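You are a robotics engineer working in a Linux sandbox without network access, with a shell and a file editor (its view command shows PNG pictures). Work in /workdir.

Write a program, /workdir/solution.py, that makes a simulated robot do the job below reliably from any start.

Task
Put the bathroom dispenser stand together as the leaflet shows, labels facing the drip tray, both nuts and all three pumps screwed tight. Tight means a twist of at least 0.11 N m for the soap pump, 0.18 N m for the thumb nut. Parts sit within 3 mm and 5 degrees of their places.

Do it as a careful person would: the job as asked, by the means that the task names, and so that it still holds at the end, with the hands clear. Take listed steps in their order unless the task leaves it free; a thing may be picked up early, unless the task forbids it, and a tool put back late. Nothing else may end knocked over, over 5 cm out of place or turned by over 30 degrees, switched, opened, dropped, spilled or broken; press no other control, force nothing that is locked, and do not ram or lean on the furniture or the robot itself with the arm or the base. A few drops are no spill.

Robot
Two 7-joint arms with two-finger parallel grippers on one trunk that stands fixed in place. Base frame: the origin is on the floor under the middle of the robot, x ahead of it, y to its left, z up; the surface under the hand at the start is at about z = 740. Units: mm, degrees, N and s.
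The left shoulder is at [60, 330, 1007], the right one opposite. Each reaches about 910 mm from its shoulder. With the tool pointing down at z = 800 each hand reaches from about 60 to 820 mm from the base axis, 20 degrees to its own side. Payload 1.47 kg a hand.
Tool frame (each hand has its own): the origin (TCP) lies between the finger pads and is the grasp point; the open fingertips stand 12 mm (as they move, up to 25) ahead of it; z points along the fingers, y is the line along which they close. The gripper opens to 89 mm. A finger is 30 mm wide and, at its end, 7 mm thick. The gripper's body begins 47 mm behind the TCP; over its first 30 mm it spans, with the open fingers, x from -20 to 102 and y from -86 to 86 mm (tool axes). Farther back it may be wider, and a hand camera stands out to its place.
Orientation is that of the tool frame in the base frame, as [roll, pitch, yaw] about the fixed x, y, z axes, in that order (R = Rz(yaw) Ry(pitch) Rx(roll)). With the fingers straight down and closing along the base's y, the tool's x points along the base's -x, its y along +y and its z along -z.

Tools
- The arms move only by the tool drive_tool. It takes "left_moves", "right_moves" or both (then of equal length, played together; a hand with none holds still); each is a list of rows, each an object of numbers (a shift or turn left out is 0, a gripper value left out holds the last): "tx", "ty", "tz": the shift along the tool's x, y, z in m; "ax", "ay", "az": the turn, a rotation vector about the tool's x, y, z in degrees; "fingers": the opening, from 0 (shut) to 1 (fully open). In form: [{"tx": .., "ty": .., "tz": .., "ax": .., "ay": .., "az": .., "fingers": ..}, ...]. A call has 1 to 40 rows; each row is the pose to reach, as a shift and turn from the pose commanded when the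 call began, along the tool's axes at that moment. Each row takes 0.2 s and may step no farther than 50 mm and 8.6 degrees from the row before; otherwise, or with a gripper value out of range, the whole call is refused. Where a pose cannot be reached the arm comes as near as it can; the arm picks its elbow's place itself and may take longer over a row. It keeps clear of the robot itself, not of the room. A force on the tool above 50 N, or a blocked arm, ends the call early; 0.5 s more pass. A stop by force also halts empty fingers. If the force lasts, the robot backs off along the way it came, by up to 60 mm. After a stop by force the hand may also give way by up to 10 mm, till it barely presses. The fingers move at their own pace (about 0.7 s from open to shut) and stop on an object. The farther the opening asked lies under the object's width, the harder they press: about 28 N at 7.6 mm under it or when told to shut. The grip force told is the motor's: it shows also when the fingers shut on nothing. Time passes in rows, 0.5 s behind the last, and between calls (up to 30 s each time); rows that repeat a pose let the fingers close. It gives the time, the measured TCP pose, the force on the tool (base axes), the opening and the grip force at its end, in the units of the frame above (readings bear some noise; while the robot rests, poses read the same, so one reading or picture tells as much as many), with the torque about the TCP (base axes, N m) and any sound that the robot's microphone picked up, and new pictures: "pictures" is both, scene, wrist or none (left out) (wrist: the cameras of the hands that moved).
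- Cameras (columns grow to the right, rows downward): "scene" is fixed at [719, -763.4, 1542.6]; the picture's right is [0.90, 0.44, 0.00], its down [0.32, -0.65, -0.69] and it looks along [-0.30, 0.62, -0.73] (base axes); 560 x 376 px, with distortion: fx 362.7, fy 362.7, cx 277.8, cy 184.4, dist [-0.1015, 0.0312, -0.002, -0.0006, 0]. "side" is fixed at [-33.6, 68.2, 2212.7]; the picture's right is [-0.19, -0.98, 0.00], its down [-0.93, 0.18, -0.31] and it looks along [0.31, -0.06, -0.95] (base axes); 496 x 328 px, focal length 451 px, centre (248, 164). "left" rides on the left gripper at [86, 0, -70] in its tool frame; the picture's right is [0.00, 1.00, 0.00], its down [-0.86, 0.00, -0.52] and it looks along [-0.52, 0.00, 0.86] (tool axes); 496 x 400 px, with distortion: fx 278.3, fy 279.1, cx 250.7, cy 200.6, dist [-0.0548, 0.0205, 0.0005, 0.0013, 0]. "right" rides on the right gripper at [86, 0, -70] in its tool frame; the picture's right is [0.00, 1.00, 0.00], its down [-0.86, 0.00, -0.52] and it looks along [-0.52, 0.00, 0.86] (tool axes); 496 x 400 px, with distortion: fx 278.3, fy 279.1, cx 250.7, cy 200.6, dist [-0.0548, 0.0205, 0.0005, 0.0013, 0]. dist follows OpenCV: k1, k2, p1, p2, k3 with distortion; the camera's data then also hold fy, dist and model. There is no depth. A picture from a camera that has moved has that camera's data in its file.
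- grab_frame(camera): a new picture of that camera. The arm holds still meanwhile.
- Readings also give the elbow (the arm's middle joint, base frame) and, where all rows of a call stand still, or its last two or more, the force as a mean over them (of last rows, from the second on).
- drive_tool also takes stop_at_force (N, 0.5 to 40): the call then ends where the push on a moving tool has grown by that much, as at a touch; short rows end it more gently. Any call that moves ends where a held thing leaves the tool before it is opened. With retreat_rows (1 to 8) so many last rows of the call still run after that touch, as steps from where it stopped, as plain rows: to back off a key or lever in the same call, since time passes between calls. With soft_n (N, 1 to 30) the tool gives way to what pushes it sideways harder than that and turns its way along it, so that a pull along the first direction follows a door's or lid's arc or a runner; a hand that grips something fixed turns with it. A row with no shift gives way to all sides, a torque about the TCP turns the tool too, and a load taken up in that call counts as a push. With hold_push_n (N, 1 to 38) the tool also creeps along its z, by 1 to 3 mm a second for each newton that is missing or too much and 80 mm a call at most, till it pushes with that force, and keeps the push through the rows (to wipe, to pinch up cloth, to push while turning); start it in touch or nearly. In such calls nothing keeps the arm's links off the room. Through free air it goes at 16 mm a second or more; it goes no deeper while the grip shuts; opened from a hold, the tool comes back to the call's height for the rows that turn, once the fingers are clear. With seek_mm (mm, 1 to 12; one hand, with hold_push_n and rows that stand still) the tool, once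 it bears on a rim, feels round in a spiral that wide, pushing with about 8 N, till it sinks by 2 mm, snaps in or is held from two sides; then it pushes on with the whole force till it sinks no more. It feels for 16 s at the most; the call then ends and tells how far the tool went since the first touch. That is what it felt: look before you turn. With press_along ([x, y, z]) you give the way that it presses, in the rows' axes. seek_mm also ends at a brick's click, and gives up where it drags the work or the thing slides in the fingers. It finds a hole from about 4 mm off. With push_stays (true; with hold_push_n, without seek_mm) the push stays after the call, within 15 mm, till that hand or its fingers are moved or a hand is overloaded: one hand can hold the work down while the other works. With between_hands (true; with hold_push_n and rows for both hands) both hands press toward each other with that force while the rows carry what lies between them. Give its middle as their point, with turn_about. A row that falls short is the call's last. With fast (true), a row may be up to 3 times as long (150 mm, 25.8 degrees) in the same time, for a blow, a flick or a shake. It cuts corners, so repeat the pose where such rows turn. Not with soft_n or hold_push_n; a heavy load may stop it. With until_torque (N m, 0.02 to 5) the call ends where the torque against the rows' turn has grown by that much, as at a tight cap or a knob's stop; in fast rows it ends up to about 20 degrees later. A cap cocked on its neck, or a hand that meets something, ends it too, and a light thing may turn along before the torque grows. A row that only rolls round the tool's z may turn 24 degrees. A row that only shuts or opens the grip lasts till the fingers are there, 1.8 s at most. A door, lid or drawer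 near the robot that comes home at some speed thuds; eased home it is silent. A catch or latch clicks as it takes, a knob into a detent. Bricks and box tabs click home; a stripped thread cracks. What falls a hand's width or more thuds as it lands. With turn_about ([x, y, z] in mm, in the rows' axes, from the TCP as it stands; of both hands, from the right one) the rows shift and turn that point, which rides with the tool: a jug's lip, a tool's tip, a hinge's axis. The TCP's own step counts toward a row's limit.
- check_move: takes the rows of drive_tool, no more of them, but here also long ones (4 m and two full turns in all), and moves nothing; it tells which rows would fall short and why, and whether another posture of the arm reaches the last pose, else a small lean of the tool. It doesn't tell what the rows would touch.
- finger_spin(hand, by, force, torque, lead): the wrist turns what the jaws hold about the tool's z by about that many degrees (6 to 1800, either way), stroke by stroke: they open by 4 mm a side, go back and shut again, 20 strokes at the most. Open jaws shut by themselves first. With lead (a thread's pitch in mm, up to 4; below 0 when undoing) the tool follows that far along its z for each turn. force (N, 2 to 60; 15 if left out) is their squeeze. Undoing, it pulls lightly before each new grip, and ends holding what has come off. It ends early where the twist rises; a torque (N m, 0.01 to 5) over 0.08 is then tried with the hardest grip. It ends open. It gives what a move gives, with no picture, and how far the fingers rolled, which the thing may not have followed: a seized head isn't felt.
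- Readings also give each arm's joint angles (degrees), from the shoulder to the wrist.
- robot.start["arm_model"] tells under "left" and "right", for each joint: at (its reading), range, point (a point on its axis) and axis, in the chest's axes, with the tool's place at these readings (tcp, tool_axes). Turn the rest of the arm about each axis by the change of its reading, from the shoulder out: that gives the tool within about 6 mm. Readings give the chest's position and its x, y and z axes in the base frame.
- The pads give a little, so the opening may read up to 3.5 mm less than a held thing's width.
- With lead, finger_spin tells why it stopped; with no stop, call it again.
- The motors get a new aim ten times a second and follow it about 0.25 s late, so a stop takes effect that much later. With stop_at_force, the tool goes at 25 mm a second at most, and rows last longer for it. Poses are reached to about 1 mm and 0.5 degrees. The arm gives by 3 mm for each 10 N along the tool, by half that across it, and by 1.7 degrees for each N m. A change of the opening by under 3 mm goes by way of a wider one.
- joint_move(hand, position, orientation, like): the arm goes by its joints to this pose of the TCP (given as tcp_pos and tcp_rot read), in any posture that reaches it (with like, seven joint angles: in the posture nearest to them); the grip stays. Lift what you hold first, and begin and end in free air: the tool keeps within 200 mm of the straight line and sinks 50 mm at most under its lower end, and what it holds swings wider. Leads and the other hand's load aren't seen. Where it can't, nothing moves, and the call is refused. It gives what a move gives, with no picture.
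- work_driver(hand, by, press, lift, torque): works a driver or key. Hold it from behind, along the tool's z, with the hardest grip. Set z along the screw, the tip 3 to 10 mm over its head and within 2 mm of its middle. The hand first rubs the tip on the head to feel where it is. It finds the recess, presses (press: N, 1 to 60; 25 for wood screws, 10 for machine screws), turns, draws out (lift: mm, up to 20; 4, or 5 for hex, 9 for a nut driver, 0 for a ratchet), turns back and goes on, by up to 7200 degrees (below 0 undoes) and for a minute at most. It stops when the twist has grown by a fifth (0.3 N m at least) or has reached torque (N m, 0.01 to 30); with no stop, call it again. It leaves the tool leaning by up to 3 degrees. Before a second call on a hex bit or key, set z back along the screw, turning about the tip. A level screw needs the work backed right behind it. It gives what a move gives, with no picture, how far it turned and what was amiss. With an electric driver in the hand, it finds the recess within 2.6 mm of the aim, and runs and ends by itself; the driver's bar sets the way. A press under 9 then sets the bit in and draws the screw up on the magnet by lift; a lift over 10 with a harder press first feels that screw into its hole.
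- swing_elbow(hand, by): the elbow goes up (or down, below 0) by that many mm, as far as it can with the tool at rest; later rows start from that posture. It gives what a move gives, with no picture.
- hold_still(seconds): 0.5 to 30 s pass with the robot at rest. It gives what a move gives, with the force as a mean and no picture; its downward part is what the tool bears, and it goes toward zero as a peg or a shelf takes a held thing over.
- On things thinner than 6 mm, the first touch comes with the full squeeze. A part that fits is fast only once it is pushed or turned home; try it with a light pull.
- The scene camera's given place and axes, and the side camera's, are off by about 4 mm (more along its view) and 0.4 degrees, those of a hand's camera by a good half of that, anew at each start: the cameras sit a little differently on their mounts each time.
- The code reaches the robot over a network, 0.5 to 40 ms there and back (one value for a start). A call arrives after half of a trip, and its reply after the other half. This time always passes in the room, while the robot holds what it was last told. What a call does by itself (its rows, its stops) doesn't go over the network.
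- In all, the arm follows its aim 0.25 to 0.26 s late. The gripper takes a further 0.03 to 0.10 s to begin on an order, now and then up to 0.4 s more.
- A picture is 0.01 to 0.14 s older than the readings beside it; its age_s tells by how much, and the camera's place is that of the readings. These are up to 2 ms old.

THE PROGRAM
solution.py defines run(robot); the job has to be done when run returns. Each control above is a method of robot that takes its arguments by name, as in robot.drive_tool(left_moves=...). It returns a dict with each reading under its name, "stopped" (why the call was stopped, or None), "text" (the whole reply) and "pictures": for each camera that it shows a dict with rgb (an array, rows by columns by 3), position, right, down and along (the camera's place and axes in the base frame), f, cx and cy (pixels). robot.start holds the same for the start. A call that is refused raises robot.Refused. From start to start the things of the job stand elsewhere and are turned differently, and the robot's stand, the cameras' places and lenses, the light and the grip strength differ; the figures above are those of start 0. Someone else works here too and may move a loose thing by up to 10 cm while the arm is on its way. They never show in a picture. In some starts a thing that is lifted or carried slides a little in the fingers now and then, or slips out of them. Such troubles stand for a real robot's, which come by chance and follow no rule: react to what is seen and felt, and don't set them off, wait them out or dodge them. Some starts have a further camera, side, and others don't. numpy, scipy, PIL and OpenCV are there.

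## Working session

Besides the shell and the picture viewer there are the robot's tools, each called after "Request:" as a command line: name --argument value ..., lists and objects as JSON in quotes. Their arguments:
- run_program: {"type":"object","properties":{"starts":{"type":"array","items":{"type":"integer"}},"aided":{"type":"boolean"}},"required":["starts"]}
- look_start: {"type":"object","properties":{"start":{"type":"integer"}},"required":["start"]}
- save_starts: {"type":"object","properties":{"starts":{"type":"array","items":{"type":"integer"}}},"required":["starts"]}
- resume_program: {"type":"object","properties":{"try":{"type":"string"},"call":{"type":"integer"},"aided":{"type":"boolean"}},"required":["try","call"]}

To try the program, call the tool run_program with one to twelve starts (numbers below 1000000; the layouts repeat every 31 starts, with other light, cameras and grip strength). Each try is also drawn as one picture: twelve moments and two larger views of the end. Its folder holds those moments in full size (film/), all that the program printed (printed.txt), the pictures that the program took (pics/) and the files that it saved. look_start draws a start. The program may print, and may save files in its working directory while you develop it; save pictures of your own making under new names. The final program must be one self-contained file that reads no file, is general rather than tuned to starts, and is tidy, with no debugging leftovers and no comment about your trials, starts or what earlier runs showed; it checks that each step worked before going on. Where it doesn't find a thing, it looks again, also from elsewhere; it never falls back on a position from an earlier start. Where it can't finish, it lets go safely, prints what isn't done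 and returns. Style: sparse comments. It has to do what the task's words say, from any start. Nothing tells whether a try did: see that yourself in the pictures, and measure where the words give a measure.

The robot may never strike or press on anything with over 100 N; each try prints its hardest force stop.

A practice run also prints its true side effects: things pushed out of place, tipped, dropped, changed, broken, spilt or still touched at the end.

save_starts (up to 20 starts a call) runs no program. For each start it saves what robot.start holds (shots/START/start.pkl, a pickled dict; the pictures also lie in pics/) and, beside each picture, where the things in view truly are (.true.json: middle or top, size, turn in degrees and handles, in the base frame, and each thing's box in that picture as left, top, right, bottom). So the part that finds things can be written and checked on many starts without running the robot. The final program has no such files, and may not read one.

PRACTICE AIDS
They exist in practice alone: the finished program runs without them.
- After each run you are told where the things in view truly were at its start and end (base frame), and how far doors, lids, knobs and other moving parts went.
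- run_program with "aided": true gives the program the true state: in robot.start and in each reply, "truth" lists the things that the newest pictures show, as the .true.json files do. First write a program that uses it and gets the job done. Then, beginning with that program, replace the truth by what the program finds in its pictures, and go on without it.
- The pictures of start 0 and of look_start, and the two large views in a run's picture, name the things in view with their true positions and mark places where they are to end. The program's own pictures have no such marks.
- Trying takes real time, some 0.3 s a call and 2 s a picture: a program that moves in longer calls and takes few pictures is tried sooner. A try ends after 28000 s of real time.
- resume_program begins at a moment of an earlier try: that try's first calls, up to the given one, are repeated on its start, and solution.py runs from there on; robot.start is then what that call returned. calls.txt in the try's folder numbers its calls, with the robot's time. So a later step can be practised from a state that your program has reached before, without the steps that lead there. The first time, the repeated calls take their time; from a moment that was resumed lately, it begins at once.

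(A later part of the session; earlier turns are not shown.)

```bash
cd /workdir; cat src/p7_job.py
```

```text
# ---------------------------------------------------------------- the job

PUMP_RESTING, NUT_RESTING, SCREWING_HEIGHT = BOTTLE_TOP - 68.4, STUD_TOP - 2.5, TABLE + POST_TOP + 39
TOUCH, STROKE = {"stop_at_force": 6}, 145

# The width in the grip, the opening and lift between strokes, the twists needed and aimed at, and the most turning.
Thread = collections.namedtuple("Thread", "width opening lift needed aim most")
NUT_THREAD, PUMP_THREAD = Thread(26.3, 38, 0, 0.18, 0.28, 3600), Thread(31.6, 46, 46, 0.11, 0.21, 1500)


class Job(Cell):
    def __init__(self, robot):
        super().__init__(robot)
        stand, self.taken_from = self.stand, None
        any_way = np.array([turn(z=yaw) for yaw in range(0, 360, 15)])
        self.tray.target = Target(shift(0, TRAY_ROW, PLATE) @ any_way[::12], stand, (16, 11), 8)
        self.bar.target = Target(shift(0, ROW, POST_TOP) @ any_way[::12], stand, (25, 22, 19), 4)
        for bottle, x in zip(self.bottles, SOCKETS):
            bottle.target = Target([shift(x, ROW, PLATE)], stand, (25, 22), 3)
        self.studs = [Target(shift(x, ROW, NUT_RESTING) @ any_way[::2], stand, (6, 4), 2.5, 9.5, from_above=True)
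                      for x in POSTS]
        self.necks = [Target(shift(z=PUMP_RESTING) @ any_way, bottle, (73, 10, 7), 3, 5.6) for bottle in self.bottles]

    def take(self, thing, pick):
        arm, goal, width = pick.arm, thing.pose @ pick.grasp.pose, pick.grasp.width
        start = shift(*pick.approach) @ goal
        if norm((start - arm.aim)[:3, 3]) > 3 or norm(rotation_between(arm.aim, start)) > 2:
            arm.line(start)
        stopped = arm.line(shift(*5 * unit(pick.approach)) @ goal, **TOUCH) or arm.line_up(goal, 1, 1.5, **TOUCH)
        blocked = stopped and norm((arm.pose - goal)[:3, 3]) > 5
        if blocked or abs(arm.grip(0) - width) > 4.5:
            arm.grip(width + pick.margins.gap)
            arm.line(start)
            thing.lose()
            raise Trouble(f"the fingers {'did not get to' if blocked else 'missed'} the {thing.name}")
        arm.held, self.taken_from = thing, thing.pose
        thing.views, thing.screwed, thing.hard_to_take = [], 0, False
        thing.attach(arm)
        if arm.slide(pick.lift, stop_at_force=14) or abs(arm.opening - width) > 4.5:
            arm.line(goal, **TOUCH)
            self.let_go(self.taken_from, width + pick.margins.gap, pick.approach)
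            thing.lose()
            raise Trouble(f"the {thing.name} did not come up with the hand")

    def let_go(self, pose, opening, retreat):
        arm = self.busy
        arm.held.attach(None)
        arm.held.pose, arm.held = pose, None
        arm.grip(opening)
        arm.slide(retreat)

    def in_hand(self, grasp, view):
        """Finds how the held thing sits in the fingers, in which it may have sunk or tilted; False if it doesn't show."""
        thing, tool, things = self.held, self.busy.pose, self.known()
        basis, sink = freedom((5, 0.15, 4), (0.3, 5, 0.3), tool[:3, :3]), -tool[2, :3] * [1, 0, 1]
        results = []
        for tilts in ((0,), (-12, 12, -25, 25)):
            for far, tilt in itertools.product((0, 8, 16, 26, 36, 46), tilts):
                thing.local = shift(*far * sink) @ turn(y=tilt) @ inverse(grasp.pose)
                if thing.bounds.distance(inverse(thing.local)[:3, 3] + 15 * thing.local[2, :3]) < 12:
                    score = fit(thing, [view], things, basis, (6, 3, 1.5, 1))
                    moved = norm((thing.local - inverse(grasp.pose))[:3, 3])
                    results.append((score - 0.05 * ramp(moved, 3, 12), thing.local))
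            score, thing.local = max(results, key=lambda result: result[0], default=(0, None))
            if score > 0.45:
                break
        if score < 0.22:
            thing.local = inverse(grasp.pose)
        return score >= 0.22

    def lower(self, goal, gates, slack, feel):
        """Lowers the hand till what it holds touches; False if that isn't at the height of the goal."""
        arm = self.busy
        for height in gates:
            gate = shift(z=height) @ goal
            touched = arm.line(gate, **TOUCH) or arm.line_up(gate, **TOUCH)
            if touched:
                break
        else:
            touched = arm.slide(((goal - arm.pose)[2, 3] - 7) * UP, step=4, **TOUCH)
        if feel and (arm.pose - goal)[2, 3] > slack:
            arm.drive([np.zeros(6)] * 2, hold_push_n=9, seek_mm=4, press_along=(-arm.pose[2, :3]).tolist())
        return bool(touched) and (arm.pose - goal)[2, 3] < slack

    def put(self, thing, grasp, place):
        arm, target = self.busy, place.target
        self.go(arm, place.joints)
        for attempt in range(4):
            if target.base and abs(arm.opening - grasp.width) > 4.5:
                raise Trouble(f"the {thing.name} slid in the fingers")
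            view = self.look()
            if not self.in_hand(grasp, view) and target.base:
                raise Trouble(f"the {thing.name} doesn't show in the hand")
            if target.base:
                self.check_stand(view)
            goal = target.poses[place.index] @ inverse(thing.local)
            hover = shift(z=target.hover) @ goal
            if norm((hover - arm.aim)[:3, 3]) > 3 or norm(rotation_between(arm.aim, hover)) > 1:
                arm.line(hover, step=8)
            if self.lower(goal, target.gates, target.slack, attempt > 0) or target.base is None:
                self.let_go(target.poses[place.index], max(grasp.width, arm.opening) + RELEASE.gap, place.retreat)
                return
            arm.line(hover)
        raise Trouble(f"the {thing.name} does not go home")

    def carry(self, thing, plan):
        """Takes a thing after a fresh look at it, and sets it down; gives its target, or None if there is no plan."""
        seen_from = None
        for _ in range(6):
            move = plan()
            if move is None:
                return None
            pick, place = move
            self.go(pick.arm, pick.joints, pick.grasp.width + pick.margins.gap)
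            if seen_from is not None and norm((pick.arm.pose - seen_from)[:3, 3]) < 60:
                break
            planned, seen_from = thing.pose, pick.arm.pose
            if not self.check(thing, self.look()):
                seen_from = None
            elif norm(thing.middle - apply(planned, thing.bounds.mid)) < 12 and (
                    norm(rotation_between(planned, thing.pose)) < 12):
                pick = plan_pick(pick.arm, thing, pick.grasp, self.known(thing), [pick.lift], pick.margins)
                if pick:
                    break
        else:
            raise Trouble(f"the {thing.name} does not stay where it is seen")
        self.take(thing, pick)
        self.put(thing, pick.grasp, place)
        if place.target.base is None:
            self.check(thing, self.look())
        return place.target

    def spots(self, thing, target=None, keep_clear=()):
        """Places on the table for a thing, if possible in easy reach of the arm that is nearest to its target."""
        def liked(spots):
            reaches = norm(spots[:, :2] - shoulders[:, None])
            onward = reaches[np.argmin(norm(target.poses[0, :2, 3] - shoulders))] if target else 0
            return (2 * ramp(np.abs(reaches.min(0) - 460), 80, 220) + ramp(reaches.max(0), 600, 800)
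                    + 4 * ramp(onward, 580, 720) + norm((spots - thing.middle)[:, :2]) / 400)

        shoulders = np.array([arm.chain.shoulder[:2] for arm in self.arms])
        return free_spots(thing, self.known(thing) + list(keep_clear), self.area, liked)

    def plan_step(self, thing, target, things, keep_clear, margins):
        """A move to the target, or else to a place on the table, if possible one that leads on to the target."""
        def leads_on(pose):
            return plan_move(self.arms, thing.placed_at(pose), target, things) is not None

        if isinstance(thing, Bottle) and target and not thing.label_found:
            self.read_label(thing)
            target = target if thing.label_found else None
        move = target and plan_move(self.arms, thing, target, things, margins)
        if move is None:
            spots = self.spots(thing, target, keep_clear)
            move = target and plan_move(self.arms, thing, spots, things, margins, leads_on)
            move = move or plan_move(self.arms, thing, spots, things, margins)
        return move

    def shove_holder(self, thing):
        """Slides the pump holder a little way off a thing; False if that doesn't help."""
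        holder = self.holder
        pick = holder.pose is not None and plan_shove(self.arms, holder, self.holder_home, thing, self.known(holder, thing))
        if pick:
            opening, goal = pick.grasp.width + pick.margins.gap, shift(*pick.lift[:2]) @ holder.pose
            self.go(pick.arm, pick.joints, opening)
            self.take(holder, pick)
            self.let_go(goal, opening, pick.approach)
            self.check(holder, self.look())
        return bool(pick)

    def nudge(self, thing):
        """Drags a thing into the open with the fingertips on its top; False if there is no way to."""
        plan = plan_nudge(self.arms, thing, self.known(thing))
        if plan:
            arm, tool, pull = plan
            self.go(arm, arm.chain.solve(shift(z=65) @ tool)[0], 0)
            arm.slide(-72 * UP, stop_at_force=3)
            parts = np.r_[np.zeros(6), np.linspace(0, 1, int(norm(pull) / 4) + 2)]
            arm.follow(shifted(arm.aim, np.outer(parts, pull)), hold_push_n=5, press_along=(-arm.pose[2, :3]).tolist())
            arm.slide(60 * UP)
            thing.lose(thing.middle + pull)
        return bool(plan)

    def bring(self, thing, target=None, keep_clear=(), waiting=()):
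        """Brings a thing to the target, or just out of the way; what hinders that is set aside first."""
        def plan(goal, *without):
            return self.plan_step(thing, goal, self.known(thing, *without), keep_clear, margins)

        margins = ROOMY
        for _ in range(8):
            if thing.pose is None:
                self.hunt(thing)
            reached = self.carry(thing, lambda: plan(target))
            if reached:
                if target in (None, reached):
                    return
                margins = ROOMY
                continue
            skin = apply(thing.pose, thing.skin(10))
            near = [t for t in self.known(thing, *waiting) if t.loose and not t.fitted and t.distance(skin).min() < 120]
            if near and plan(None, *near):
                hindrance = min(near, key=lambda t: (plan(None, t) is None, t.distance(skin).min()))
                self.bring(hindrance, None, keep_clear, (*waiting, thing))
            elif margins is ROOMY:
                margins = NARROW
            elif can_take(self.arms, thing, self.known(thing)) or not (self.shove_holder(thing) or self.nudge(thing)):
                break
        thing.lose()
        thing.hard_to_take = True
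        raise Trouble(f"the {thing.name} cannot be taken")

    def set_aside(self):
        """Puts what the hand holds on the table, or else back where it was."""
        arm, thing = self.busy, self.held
        self.in_hand(Grasp(inverse(thing.local), arm.opening, 0), self.look())
        grasp, things = Grasp(inverse(thing.local), max(arm.opening, thing.holds[0][2]), 0), self.known(thing)
        for target in (self.spots(thing), Target([self.taken_from])):
            for _, index in pairings([(arm, grasp, arm.joints, 0)], target, things):
                place = plan_place(arm, thing, grasp, target, index, things)
                if place:
                    return self.put(thing, grasp, place)
        raise Trouble(f"the {thing.name} cannot be set down")

    def review(self):
        """Measures the stand, and drops from it the parts that aren't held down and no longer show in their seats."""
        views = self.measure_stand()
        unlocked = [self.bar] if self.bar.fitted else self.bottles
        for part in [self.tray] + unlocked * (not any(nut.fitted for nut in self.nuts)):
            if part.fitted:
                seat = part.pose
                if not in_seat(part, views, self.known()):
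                    part.lose()
                else:
                    part.pose = seat

    def recover(self):
        """After a step went wrong: empties the hand, and finds the stand and the parts that are lost."""
        arm, thing = self.busy, self.held
        if thing and arm.empty:
            self.let_go(None, 0, max(0, TABLE + 170 - arm.pose[2, 3]) * UP)
            thing.lose(arm.pose[:3, 3])
        elif thing:
            self.set_aside()
        if self.surveyed:
            self.review()
        for thing in (self.holder, *self.parts):
            if thing.pose is None and thing.lost_at is not None:
                with contextlib.suppress(Trouble):
                    self.hunt(thing)

    def finish(self):
        """Leaves the hands empty and clear."""
        with contextlib.suppress(Trouble):
            if self.held and not self.busy.empty:
                self.set_aside()
        with contextlib.suppress(Trouble):
            if self.held and not self.busy.empty:
                self.busy.slide(-300 * UP, **TOUCH)
        with contextlib.suppress(Trouble):
            if self.held:
                self.let_go(None, self.busy.opening + ROOMY.gap, -70 * self.busy.pose[:3, 2] + 30 * UP)
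            self.park()

    def clear_stand(self, *but):
        for part in self.known(self.stand, *but):
            stray = part.loose and not part.fitted and part.pose is not None and not part.seated
            if stray and part.distance(apply(self.stand.pose, self.stand.skin(5))).min() < 6:
                self.bring(part)

    def draw_stand_near(self):
        """Slides the stand by an empty socket till an upright hand reaches every screw."""
        stand = self.stand
        for _ in range(8):
            if spare_reach(self.arms, stand.pose) > 0 or any(bottle.fitted for bottle in self.bottles):
                return
            self.clear_stand()
            plan = plan_drag(self.arms, stand, self.known(stand, *stand.riders), self.area)
            if plan is None:
                break
            arm, tool, pull, poses, hindrances = plan
            if hindrances:
                self.bring(hindrances[0], None, [Stand(pose) for pose in poses[::2]])
                continue
            self.go(arm, arm.chain.solve(shift(z=70) @ tool)[0], 0)
            self.check_stand(self.look())
            if arm.line(shift(z=26) @ tool, **TOUCH) or arm.line_up(shift(z=26) @ tool, 1.5, 2, **TOUCH):
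                raise Trouble("the fingers did not get into the socket")
            arm.line(tool, **TOUCH)
            way = unit(pull)
            arm.slide(20 * way - 2 * UP, step=6)
            arm.slide(pull - 2 * UP, step=9)
            done = np.clip(((arm.pose - tool)[:3, 3] @ way - 10) / norm(pull), 0, 1)
            arm.slide(-17 * way + 4 * UP, step=6)
            arm.slide(70 * UP)
            stand.pose = blend(poses[0], poses[-1], done)
            self.measure_stand()
            if done < 0.3:
                raise Trouble("the stand did not slide")
        raise Trouble("the stand cannot be brought within reach")

    def make_sure(self, part, fault, views=()):
        """Looks from two sides whether a part is in its seat."""
        part.views = self.look_round(part.middle, 220, 2, directions(55, 40), views or [self.look()], but=part)
        if not in_seat(part, part.views, self.known()):
            part.lose()
            raise Trouble(f"the {part.name} {fault}")

    def fix(self, part):
        part.pose = upright(*part.pose[:2, 3], yaw_of(part.pose), part.target.poses[0, 2, 3] - part.target.sink)
        part.attach(self.stand)

    def install(self, part):
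        """Brings a part to its place on the stand, unless it is there."""
        if part.fitted:
            return
        if not part.seated:
            self.clear_stand(part)
            self.bring(part, part.target)
            self.make_sure(part, "does not sit in its place")
        self.fix(part)
        if isinstance(part, Bottle):
            part.label_found = False
            self.read_label(part)
            if not part.seated:
                part.attach(None)
                raise Trouble(f"the label of the {part.name} faces the wrong way")

    def hand_for(self, part):
        """The arm that turns a part from above, its postures over it by wrist angle, and its pose round it unwound."""
        centre = upright(*part.pose[:2, 3], 180, SCREWING_HEIGHT) @ DOWN
        postures = {arm: arm.chain.solve(shift(z=50) @ centre, spare=2)[0] for arm in self.arms}
        arm = min(self.arms, key=lambda arm: strain(postures[arm]) + (arm is not self.busy))
        if np.isnan(postures[arm]).any():
            raise Trouble(f"the {part.name} is out of reach")
        sense = np.sign(arm.chain.axes[6] @ arm.chain.tool[:3, 2])
        return arm, lambda wound: np.r_[postures[arm][:6], sense * wound], centre @ turn(z=-sense * postures[arm][6])

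    def grip_on_thread(self, part, thread, goal):
        arm = self.busy
        from_above = (arm.aim - goal)[2, 3] > 10
        blocked = from_above and arm.line(shift(z=4) @ goal, **TOUCH) or arm.line_up(goal, 1, 1.5, **TOUCH)
        if blocked or abs(arm.grip(0) - thread.width) > 4.5:
            arm.grip(thread.opening)
            arm.slide(60 * UP)
            raise Trouble(f"the fingers did not get round the {part.name}")

    def turn_loose(self, pump, angle):
        """Lifts a pump off the start of its thread, and sets it on again, turned by up to this angle."""
        arm, posture, centre = self.hand_for(pump)
        spout = signed_angle(centre[:3, 0], pump.pose[:3, 1], -UP)
        starts = [start for start in spout + np.array([-180, 0, 180]) if 60 - STROKE < start < STROKE]
        start = min(starts, key=lambda start: abs(start + angle))
        end = np.clip(start + angle, -STROKE, STROKE)
        self.go(arm, posture(start), PUMP_THREAD.opening)
        self.grip_on_thread(pump, PUMP_THREAD, centre @ turn(z=start))
        for wound, pull in ((start - 25, 5), (start - 50, 2), (start - 75, 2)):
            arm.slide(pull * UP)
            arm.roll(-25, step=9)
            if not arm.slide(8 * UP, step=4, **TOUCH):
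                arm.roll(end - wound)
                break
        else:
            end = wound
        self.lower(centre @ turn(z=end), (10,), 2.5, True)
        pump.pose = pump.pose @ turn(z=start - end)
        arm.grip(PUMP_THREAD.opening)
        arm.slide(60 * UP)

    def aim_spout(self, pump):
        """Points the spout at the tray before the pump is screwed on, for its thread takes whole turns."""
        for attempt in range(6):
            ways = directions(75, 55)
            behind = ways[unit(ways[:, :2]) @ pump.pose[:2, 1] > -0.45]
            views = self.look_round(apply(pump.pose, 85 * UP), 190, 2, behind, but=pump)
            self.make_sure(pump, "did not stay on its thread", views)
            off = signed_angle(pump.pose[:3, 1], self.stand.pose[:3, 1], -UP)
            if abs(off) < 2.5 + 0.5 * attempt:
                return
            self.turn_loose(pump, off)
        raise Trouble("the spout cannot be pointed at the tray")

    def tighten(self, arm, thread):
        """Turns on in small steps; True once the twist shows the thread to be tight."""
        twists = []
        while len(twists) < 14 and arm.wound < 168:
            arm.drive([(0, 0, 0, 0, 0, 3.5)] * 3)
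            twists.append(arm.reading("torque")[2])
            if norm(arm.reading("ft_force")[:2]) > 9 or abs(arm.opening - thread.width) > 4.5:
                return False
            if len(twists) > 1 and np.mean(twists[-2:]) > thread.aim:
                return True
        return len(twists) > 8 and np.mean(twists[-4:]) > thread.needed + 0.04

    def screw(self, part, thread):
        """Turns a part home from above, stroke by stroke. A spout is kept between the fingers."""
        arm, posture, centre = self.hand_for(part)
        spout, wound, tight = signed_angle(centre[:3, 0], part.pose[:3, 1], -UP), None, False
        for _ in range(20):
            start = (spout + STROKE) % 180 - STROKE if thread.lift else -STROKE
            goal = centre @ turn(z=start)
            if wound is None:
                self.go(arm, posture(start), thread.opening)
            elif arm.line(shift(z=thread.lift) @ centre @ turn(z=wound)) or arm.roll(start - wound, until_torque=0.3):
                break
            self.grip_on_thread(part, thread, goal)
            tight = arm.roll(STROKE - start, hold_push_n=4, until_torque=0.13) and self.tighten(arm, thread)
            turned = (signed_angle(goal[:3, 0], arm.pose[:3, 0], -UP) + 15) % 360 - 15
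            wound, spout, part.pose = start + turned, spout + turned, part.pose @ turn(z=-turned)
            part.screwed += turned
            arm.grip(thread.opening)
            arm.aim = arm.pose
            if tight or part.screwed > thread.most:
                break
        if tight and thread.lift:
            # The bottle has turned along within its play, and is turned back to the middle of it.
            arm.grip(0)
            arm.roll(-3.5)
            arm.grip(thread.opening)
        arm.slide(60 * UP)
        if not tight:
            raise Trouble(f"the {part.name} did not get tight")

    def fasten(self, parts, target, thread):
        """Puts the handiest of these parts on its thread, unless one is there already, and screws it tight."""
        if any(part.fitted and part.target is target for part in parts):
            return
        free, axis = [part for part in parts if not part.fitted], target.poses[0, :3, 3]
        part = min(free, key=lambda part: (part.pose is None, part.hard_to_take, part.pose is None or norm(part.middle - axis)))
        for other in free:
            other.target = target if other is part else None
        if not part.seated or part.screwed > thread.most:
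            self.clear_stand(part)
            self.bring(part, target)
        down = part.pose[2, 3] < axis[2] - target.sink + 2
        try:
            if isinstance(part, Pump) and not part.screwed:
                self.aim_spout(part)
            elif not part.screwed:
                self.make_sure(part, "did not stay on its thread")
            self.screw(part, thread)
        except Trouble:
            part.lose()
            raise
        self.fix(part)
        if not down:
            self.make_sure(part, "is not all the way down")

    def assemble(self):
        """Does what is left to do, in the leaflet's order."""
        if not self.surveyed:
            self.get_bearings()
        self.draw_stand_near()
        for part in (self.tray, *self.bottles, self.bar):
            self.install(part)
        for stud in self.studs:
            self.fasten(self.nuts, stud, NUT_THREAD)
        for neck in self.necks:
            self.fasten(self.pumps, neck, PUMP_THREAD)
        self.review()
        if not self.tray.fitted:
            raise Trouble("the drip tray is no longer in its place")


def run(robot):
    job, troubles = Job(robot), collections.Counter()
    while troubles.total() < 15 and max(troubles.values(), default=0) < 4:
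        try:
            if troubles:
                job.recover()
            job.assemble()
            break
        except Trouble as trouble:
            print(trouble)
            troubles[str(trouble)] += 1
    job.finish()
    missing = [part.name for part in job.parts if not part.fitted]
    if missing:
        print("Not in place:", ", ".join(missing))
```

```bash
cd /workdir; cat src/p5_room.py
```

```text
# ---------------------------------------------------------------- room to move
# Hands and arms are clouds of balls: rows of x, y, z and radius.

DOWN = frame(np.diag([-1.0, 1.0, -1.0]))
TRUNK_FRONT, AMPLE, SAG = 150.0, 30.0, 25.0


def box_balls(box, margin):
    radius = min(box.half.min(), 14)
    centres = box.mid + lattice(*[np.linspace(-s, s, int(np.ceil(1.6 * s / radius)) + 1) for s in box.half - radius])
    return np.c_[centres, np.full(len(centres), radius + margin)]


@functools.cache
def hand_balls(opening):
    tip, y = finger_reach(opening), opening / 2
    finger = np.vstack([box_balls(Box(15, (y, y + 6.5), (tip - 45, tip)), 0),
                        box_balls(Box(9, (y, y + 13), (tip - 45, tip - 12)), 0),
                        box_balls(Box(17, (y, y + 19), (tip - 52, tip - 38)), 2),
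                        box_balls(Box(17, (20, 54 + 0.38 * opening), (-75, -40)), 3)])
    body = [Box((-25, 33), 52, (-150, -45)), Box((-56, -33), 18, (-115, -80)),
            Box((77, 112), 13, (-96, -64)), Box((37, 95), 13, (-128, -88))]
    wrist = [(0, 0, -back, 46) for back in (135, 165, 195, 225, 255)]
    return np.vstack([finger, finger * [1, -1, 1, 1], *(box_balls(box, 5) for box in body), wrist])


def placed(poses, points):
    return points[:, :3] @ np.swapaxes(poses[..., :3, :3], -1, -2) + poses[..., None, :3, 3]


def shifted(pose, shifts):
    poses = np.tile(pose, (len(shifts), 1, 1))
    poses[:, :3, 3] += shifts
    return poses


def gaps(centres, radii, things, table=TABLE, trunk=TRUNK_FRONT, most=AMPLE):
    """How far each ball is from the things, the table and the trunk."""
    radii = np.broadcast_to(radii, centres.shape[:-1]).ravel()
    flat = centres.reshape(-1, 3)
    result = np.minimum(np.minimum(flat[:, 2] - table, flat[:, 0] - trunk) - radii, most)
    for thing in things:
        corners = apply(thing.pose, thing.bounds.corners)
        near = np.flatnonzero(flat[:, 2] - radii < corners[:, 2].max() + most)
        for k in (0, 1):
            near = near[np.abs(flat[near, k] - corners[:, k].mean()) - radii[near] < np.ptp(corners[:, k]) / 2 + most]
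        if len(near):
            found = thing.distance(flat[near], radii[near] + most) - radii[near]
            result[near] = np.minimum(result[near], found)
    return result.reshape(centres.shape[:-1])


def hand_gap(poses, opening, things, **limits):
    balls = hand_balls(round(opening))
    return gaps(placed(poses, balls), balls[:, 3], things, **limits).min(-1)


def arm_gap(arm, joints, things):
    links, chain = arm.chain.links(joints), arm.chain
    elbow, wrist = (placed(links[:, k], chain.points[k:k + 1]) for k in (3, 5))
    parts = np.linspace(0, 1, 8)[:, None]
    centres = elbow + parts * (wrist - elbow)
    return gaps(centres, 58, things, trunk=-np.inf).min(-1)


def strain(joints):
    """How awkward postures are; infinite where they are of no use."""
    bend, twist, pitch, roll = joints[..., 3], np.abs(joints[..., 4]), joints[..., 5], np.abs(joints[..., 6])
    cost = (ramp(bend, 65, 40) + 2 * ramp(twist, 50, 125) + ramp(pitch, 100, 128) + 1.5 * ramp(pitch, 25, 5)
            + ramp(roll, 130, 168))
    return np.where((twist < 125) & (pitch > -50) & (pitch < 128) & (roll < 168), cost, np.inf)


def way_length(a, b):
    return np.abs(a - b).max(-1) / 100


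def slide(arm, joints, pose, way, opening, things, least):
    """The posture at the end of a straight shift of the hand; None where reach or room is lacking."""
    count = int(norm(way) / 9) + 1
    poses = shifted(pose, np.linspace(0, 1, count + 1)[1:, None] * way)
    path = arm.chain.solve(poses, joints)
    if not np.isfinite(strain(path)).all() or np.abs(np.diff(np.vstack([joints, path]), axis=0)).max() > 9:
        return None
    if hand_gap(poses, opening, things).min() < least or arm_gap(arm, path, things).min() < 0:
        return None
    return path[-1]


def climb(arm, joints):
    """Postures that lift the hand in steps of 10 mm: straight up as far as the arm can, then from the shoulder."""
    pose, path = arm.chain.forward(joints[None])[0], [joints]
    step = np.degrees(10 / max(norm((pose[:3, 3] - arm.chain.shoulder)[:2]), 300))
    for posture in arm.chain.solve(shifted(pose, np.arange(10, 500, 10)[:, None] * UP), joints):
        if not np.isfinite(strain(posture)) or np.abs(posture - path[-1]).max() > 9:
            pitch = np.cos(np.radians(path[-1][4])) * (path[-1][5] < 125)
            posture = path[-1] + step * np.array([0, -1, 0, 0, 0, pitch, 0])
        path.append(posture)


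def can_climb(arm, joints, opening, things):
    room = hand_gap(arm.chain.forward(climb(arm, joints)[:12]), opening, things)
    return room.min() > min(room[0], 8) - 1


def route(arm, end, things, floor):
    """Postures that lead to this one, as low as there is room, and the room at each."""
    def room(path, sag=0):
        poses = arm.chain.forward(path)
        carried = AMPLE if load is None else gaps(placed(poses, load) - sag * UP, 0, things).min(-1)
        hand = hand_gap(poses, arm.opening if arm.held else arm.asked, things, table=floor)
        return np.minimum(np.minimum(hand, arm_gap(arm, path, things) + 10), carried)

    load = arm.held and apply(arm.held.local, arm.held.skin(10))
    climbs = [climb(arm, joints) for joints in (arm.posture, end)]
    heights = [arm.chain.forward(path[:1])[0, 2, 3] for path in climbs]
    for height in (0, 840, 880, 920, 960, 1000, 1050, 1120, 1200):
        up, down = (path[:max(0, int(height - z) // 10) + 1] for path, z in zip(climbs, heights))
        across = np.linspace(up[-1], down[-1], int(np.abs(up[-1] - down[-1]).max() / 2) + 2)
        rooms = [room(up), room(across, SAG), room(down)]
        done = np.linspace(0, 8 * np.abs(up[-1] - down[-1]).max(), len(across))
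        needed = np.minimum(np.minimum(rooms[0][0] + 0.2 * done, rooms[2][0] + 0.2 * done[::-1]), 22)
        if np.all(rooms[1] > needed - 2) and all(gap.min() > min(gap[0], 8) - 2 for gap in rooms[::2]):
            return np.vstack([up, across, down[::-1]]), np.r_[rooms[0], rooms[1], rooms[2][::-1]]
    return None


def camera_poses(point, distance, ways):
    """Tool poses that look at the point from these directions, with the point above the fingers in the picture."""
    return np.array([frame(aimed(-way, side * np.cross(UP, way)), point + distance * way) @ turn(x=-12)
                     for way in ways for side in (1, -1)]) @ inverse(CAMERA)


def directions(*rises):
    return np.vstack([circle(12) * np.cos(rise) + UP * np.sin(rise) for rise in np.radians(rises)])


# ---------------------------------------------------------------- plans for moving a thing

Margins = collections.namedtuple("Margins", "gap room")
ROOMY, NARROW, RELEASE = Margins(14, 0.8), Margins(7, -1.5), Margins(8, -1.5)


class Target:
    """Poses at which a thing may be set down, on a base or else on the table.

    Gates are the heights at which the hand lines up on the way down; slack is how high the thing may be let go,
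    sink how far it goes down when it is screwed on.
    """

    def __init__(self, poses, base=None, gates=(), slack=4, sink=0, costs=0, from_above=False):
        self.local, self.base, self.gates, self.slack, self.sink = np.array(poses), base, gates, slack, sink
        self.costs, self.from_above, self.hover = costs + np.zeros(len(poses)), from_above, max((15, *gates)) + 28

    @property
    def poses(self):
        return self.base.pose @ self.local if self.base else self.local

    def holds(self, thing):
        """Whether the thing is there already."""
        if thing.pose is None or self.base.pose is None:
            return False
        pose = min(self.poses, key=lambda pose: norm(rotation_between(pose, thing.pose)))
        off = apply(thing.pose, thing.spine) - apply(pose, thing.spine)
        return norm(off[:, :2]).max() < 5.5 and -2 - self.sink < off[:, 2].min() and off[:, 2].max() < 2


Grasp = collections.namedtuple("Grasp", "pose width cost")
Pick = collections.namedtuple("Pick", "arm grasp approach joints lift margins")
Place = collections.namedtuple("Place", "target index joints retreat")


@functools.cache
def grasps_of(kind):
    """The tool poses, in a thing's frame, that its holds allow."""
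    thing, result = kind(pose=np.eye(4)), []
    for point, way, width, depths, cost in kind.holds:
        for rank, depth in enumerate(depths):
            poses = np.array([frame(aimed(np.multiply(way, way[2]) - UP, side * np.cross(UP, way)), point) @ turn(y=lean)
                              @ shift(z=depth - finger_reach(width)) for side in (1, -1) for lean in range(0, 360, 15)])
            centres = [(placed(poses, balls), balls[:, 3])
                       for balls in (hand_balls(round(width + gap)) for gap in (3, ROOMY.gap))]
            free = np.min([(thing.distance(c, 60) - radii).min(1) for c, radii in centres], 0) > 0.5
            result += [Grasp(pose, width, cost + 0.6 * rank) for pose in poses[free]]
    return result


def free_shifts(thing, ways, things, overlap):
    skin, parts = apply(thing.pose, thing.skin(6)), np.linspace(0, 1, 13)[1:, None, None]
    least = np.minimum(gaps(skin, 0, things, table=0), 0) - overlap
    return [way for way in ways if np.all(gaps(skin + parts * way, 0, things, table=0) > least)]


def exits(thing, things):
    """The shifts that draw a thing clear of its neighbours."""
    sideways = [110 * way + rise * UP for rise in (30, 8) for way in circle(16)]
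    return free_shifts(thing, [45 * UP], things, 2.5) or free_shifts(thing, sideways, things, 2.5)


def plan_pick(arm, thing, grasp, things, lifts, margins):
    pose, opening, room = thing.pose @ grasp.pose, grasp.width + margins.gap, margins.room
    joints = arm.chain.solve(pose)
    if not np.isfinite(strain(joints[0])) or arm_gap(arm, joints, things)[0] < 0:
        return None
    if min(hand_gap(pose, width, things) for width in (opening, grasp.width)) < room:
        return None
    lift = next((way for way in lifts if slide(arm, joints[0], pose, way, grasp.width, things, room - 0.3) is not None), None)
    for approach in (-75 * pose[:3, 2], 75 * UP, 75 * unit(UP - pose[:3, 2])) if lift is not None else ():
        standoff = slide(arm, joints[0], pose, approach, opening, things + [thing], room)
        if standoff is not None and can_climb(arm, standoff, opening, things + [thing]):
            return Pick(arm, grasp, approach, standoff, lift, margins)
    return None


def plan_place(arm, thing, grasp, target, index, things):
    set_down = thing.placed_at(target.poses[index])
    pose, opening = shift(z=target.slack / 2) @ set_down.pose @ grasp.pose, grasp.width + RELEASE.gap
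    joints = arm.chain.solve(pose)
    if not np.isfinite(strain(joints[0])) or arm_gap(arm, joints, things)[0] < 0:
        return None
    hover = slide(arm, joints[0], pose, target.hover * UP, grasp.width, things, RELEASE.room)
    for retreat in (-60 * pose[:3, 2], 60 * UP, 60 * unit(UP - pose[:3, 2])) if hover is not None else ():
        clear = slide(arm, joints[0], pose, retreat, opening, things + [set_down], RELEASE.room)
        if clear is not None and can_climb(arm, clear, opening, things + [set_down]):
            return Place(target, index, hover, retreat)
    return None


def pose_cost(poses, joints):
    """Favours an easy posture, a hand that points down and a camera that is not under it."""
    lean, camera = np.degrees(np.arccos(np.clip(-poses[..., 2, 2], -1, 1))), poses[..., 2, 0]
    return np.where(lean < 100, strain(joints) + lean / 40 + 2 * ramp(camera, -0.4, -0.9), np.inf)


def pick_options(arms, thing, things, margins):
    """Rows of arm, grasp, posture and cost for the likeliest ways to take a thing."""
    options, grasps = [], grasps_of(type(thing))
    for width in {grasp.width for grasp in grasps}:
        chosen = [grasp for grasp in grasps if grasp.width == width]
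        poses = thing.pose @ np.array([grasp.pose for grasp in chosen])
        kept = np.flatnonzero(poses[:, 2, 2] < 0.15)
        kept = kept[hand_gap(poses[kept], width, []) > margins.room]
        room = np.minimum(*(hand_gap(poses[kept], width + gap, things, most=8) for gap in (0, margins.gap)))
        kept, room = kept[room > margins.room], room[room > margins.room]
        for arm in arms if len(kept) else ():
            joints = arm.chain.solve(poses[kept])
            costs = pose_cost(poses[kept], joints) + way_length(joints, arm.joints) + 3 * ramp(room, 4, margins.room)
            options += [(arm, chosen[i], posture, cost + chosen[i].cost)
                        for i, posture, cost in zip(kept, joints, costs) if np.isfinite(cost)]
    return sorted(options, key=lambda option: option[3])[:4000 // max(1, len(arms))]


def pairings(options, target, things):
    """Pairs of an option's and a target pose's number, the likeliest first."""
    options, rows = options[:max(40, 9000 // len(target.local))], []
    for number, (arm, grasp, joints, cost) in enumerate(options):
        if not target.from_above or grasp.pose[2, 2] < -0.99:
            poses = shift(z=target.slack / 2) @ target.poses @ grasp.pose
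            if poses[0, 2, 2] < 0.18 or target.base is None:
                ends = arm.chain.solve(poses)
                costs = cost + target.costs + pose_cost(poses, ends) + way_length(ends, joints)
                rows += [(costs[i], number, i, poses[i], grasp.width) for i in np.flatnonzero(np.isfinite(costs))]
    rows.sort(key=lambda row: row[0])
    for first in range(0, min(len(rows), 1500), 100):
        batch = [(cost, number, i, hand_gap(pose, width + RELEASE.gap, things, most=8))
                 for cost, number, i, pose, width in rows[first:first + 100]]
        batch.sort(key=lambda row: row[0] + 3 * ramp(row[3], 5, RELEASE.room))
        yield from (row[1:3] for row in batch if row[3] > RELEASE.room)


def plan_move(arms, thing, target, things, margins=ROOMY, accept=lambda pose: True):
    """A pick and a place that bring the thing to the target, or None."""
    lifts = exits(thing, things) or [45 * UP] * (margins is NARROW)
    options = pick_options(arms, thing, things, margins) if lifts else []
    pick_for = functools.cache(lambda n: plan_pick(options[n][0], thing, options[n][1], things, lifts, margins))
    rejected = []
    for number, index in pairings(options, target, things):
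        spine = apply(target.poses[index], thing.spine)
        pick = all(norm(spine - other).max() > 1 for other in rejected) and pick_for(number)
        place = pick and plan_place(pick.arm, thing, pick.grasp, target, index, things)
        if place and accept(target.poses[index]):
            return pick, place
        rejected += [spine] * bool(place)
        if len(rejected) > 9:
            break
    return None


def free_spots(thing, things, area, liked, count=60):
    """A target of resting poses on the open table; liked gives a cost for each place."""
    spots = lattice(*(np.arange(low, high, 30) for low, high in area), (TABLE,))
    skin, poses, costs = thing.skin(30), [], []
    for rest, yaw in itertools.product(thing.set_downs, range(0, 360, 30)):
        turned = shifted(turn(z=yaw) @ rest, spots)
        points = placed(turned, skin)
        room = gaps(points, 0, things, table=0, most=60).min(1)
        inside = np.all((points[..., :2] > area[:, 0]) & (points[..., :2] < area[:, 1]), (1, 2))
        cost = np.where(inside & (room > 15), 3 * ramp(room, 60, 15) + liked(spots) - 4 * rest[2, 2], np.inf)
        best = np.argsort(cost)[yaw // 30 % 3:3 * count // (12 * len(thing.set_downs)):3]
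        poses += [turned[i] for i in best if np.isfinite(cost[i])]
        costs += [cost[i] for i in best if np.isfinite(cost[i])]
    if not poses:
        raise Trouble(f"there is no room on the table for the {thing.name}")
    return Target(poses, costs=np.array(costs))


# ---------------------------------------------------------------- plans for dragging

UPRIGHT_REACH, FRICTION_RADIUS, LEEWAY = 684.0, 120.0, 38.0


def fingertip_options(arms, spot, leans, things, least):
    """Rows of cost, arm, tool pose and posture that put the shut fingertips just over this spot, the best first."""
    tools = np.array([spot @ shift(z=10 + lean / 4) @ turn(*lean * way) @ turn(z=yaw) @ DOWN @ shift(z=8 - finger_reach(0))
                      for yaw in range(0, 360, 30) for lean in leans for way in circle(8 if lean else 1)])
    room = np.min([hand_gap(shift(z=height) @ tools, 0, things, most=8) for height in (60, 30, 15, 0)], 0)
    options = [(cost, arm, tool, posture) for arm in arms for joints in [arm.chain.solve(tools)]
               for cost, tool, posture, gap in zip(pose_cost(tools, joints), tools, joints, room)
               if np.isfinite(cost) and gap > least]
    return [option for option in sorted(options, key=lambda option: option[0])[:40]
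            if slide(option[1], option[3], option[2], 70 * UP, 0, things, least) is not None]


def likeliest_pick(arms, thing, things, lifts, margins):
    options = pick_options(arms, thing, things, margins)[:10] if lifts else ()
    return next(filter(None, (plan_pick(arm, thing, grasp, things, lifts, margins) for arm, grasp, *_ in options)), None)


def can_take(arms, thing, things):
    return likeliest_pick(arms, thing, things, exits(thing, things), NARROW) is not None


def plan_shove(arms, cover, home, thing, things):
    """A pick whose lift slides the cover off the thing, to a place near its home."""
    def shoved(way):
        return cover.placed_at(shift(*way) @ cover.pose)

    ways = free_shifts(cover, home + LEEWAY * circle(16) - cover.middle, things + [thing], 0)
    for way in sorted(ways, key=lambda way: -shoved(way).distance(thing.corners).mean())[:5]:
        if norm(way) > 10 and can_take(arms, thing, things + [shoved(way)]):
            pick = likeliest_pick(arms, cover, things + [thing], [way + 3 * UP], ROOMY)
            if pick:
                return pick
    return None


def plan_nudge(arms, thing, things):
    """Arm, the pose of shut fingers on a thing's top, and a pull that brings it where it can be taken."""
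    def room(pull):
        return gaps(skin[skin[:, 2] > thing.middle[2]] + pull, 0, things, table=0).mean() - norm(pull) / 30

    skin, middle = apply(thing.pose, thing.skin(6)), apply(thing.pose, thing.holds[0][0])
    above = np.r_[middle[:2], TABLE + 300]
    top = above - UP * min(thing.entry(above, -UP[None])[0], above[2] - middle[2])
    options = fingertip_options(arms, shift(*top - 5 * UP), range(0, 50, 10), things, 2)
    pulls = free_shifts(thing, [far * way for far in (12, 30, 60, 130) for way in circle(16)], things, 3.5)
    for pull in sorted(pulls, key=room, reverse=True) if options else ():
        if can_take(arms, thing.placed_at(shift(*pull) @ thing.pose), things):
            for _, arm, tool, joints in options:
                if slide(arm, joints, tool, pull, 0, things, 2) is not None:
                    return arm, tool, pull
    return None


def spare_reach(arms, poses):
    """The reach left to an upright hand at the farthest place where something is screwed on."""
    places = placed(poses, lattice(SOCKETS + POSTS, (ROW,), (0,)))[..., :2]
    return UPRIGHT_REACH - np.min([norm(places - arm.chain.shoulder[:2]) for arm in arms], 0).max(-1)


def dragged(pose, hook, pulls, steps=8):
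    """The stand's poses along the way, for each straight pull at this point of it."""
    poses = [np.tile(pose, (len(pulls), 1, 1))]
    for _ in range(steps):
        lever = poses[-1][:, :3, :3] @ hook
        angles = np.cross(lever, pulls / steps)[:, 2] / (FRICTION_RADIUS ** 2 + hook @ hook)
        moved = about(UP, np.zeros(3), np.degrees(angles)) @ poses[-1]
        moved[:, :3, 3] = poses[-1][:, :3, 3] + lever + pulls / steps - moved[:, :3, :3] @ hook
        poses.append(moved)
    return np.stack(poses, 1)


def plan_drag(arms, stand, things, area):
    """Arm, hooked tool pose, pull, the stand's poses on the way and the loose things that are in it."""
    def clear_of_posts(tool, pull, poses):
        tools = shifted(tool, np.outer(np.linspace(0, 1, len(poses)), pull) + 17 * unit(pull) - 2 * UP)
        balls = placed(np.linalg.inv(poses) @ tools, hand_balls(0))
        return all((post.distance(balls) - hand_balls(0)[:, 3]).min() > 4 for post in stand.solids[5:])

    pulls = lattice(np.arange(-260, 41, 20), np.arange(-280, 281, 20), (0,))
    rim, fixed, options = Box(142, 55, (6, 6.1)).skin(20)[::2], [t for t in things if not t.loose], []
    for socket in SOCKETS:
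        hooks = fingertip_options(arms, stand.pose @ shift(socket, ROW, PLATE), (0, 10, 20), fixed + [stand], 1.5)
        poses = dragged(stand.pose, np.array([socket, ROW, 0]), pulls)
        spare, over_edge = spare_reach(arms, poses[:, -1]), area[0, 0] - placed(poses[:, -1], rim)[..., 0].min(1)
        gain = spare > min(0, spare_reach(arms, stand.pose) + 40)
        for i in np.flatnonzero(gain & (over_edge < 45)) if hooks else ():
            swept = placed(poses[i], rim)
            close = [t for t in things if gaps(swept[1:], 0, [t], table=0).min()
                     < min(25 if isinstance(t, Bottle) else 12, gaps(swept[0], 0, [t], table=0).min() - 1)]
            if all(t.loose for t in close):
                cost = (hooks[0][0] + norm(pulls[i]) / 100 + sum(1 + norm(t.bounds.half) / 40 for t in close)
                        + 2 * ramp(spare[i], 30, 0) + 12 * ramp(spare[i], 0, -120) + 4 * ramp(over_edge[i], 10, 45))
                options.append((cost, hooks, pulls[i], poses[i], close))
    for _, hooks, pull, poses, close in sorted(options, key=lambda option: option[0])[:150]:
        rest = [t for t in things if t not in close]
        for _, arm, tool, joints in hooks:
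            ways = (pull + 22 * unit(pull), 70 * UP)
            if clear_of_posts(tool, pull, poses) and all(
                    slide(arm, joints, tool, way, 0, rest, 4) is not None for way in ways):
                return arm, tool, pull, poses, close
    return None
```

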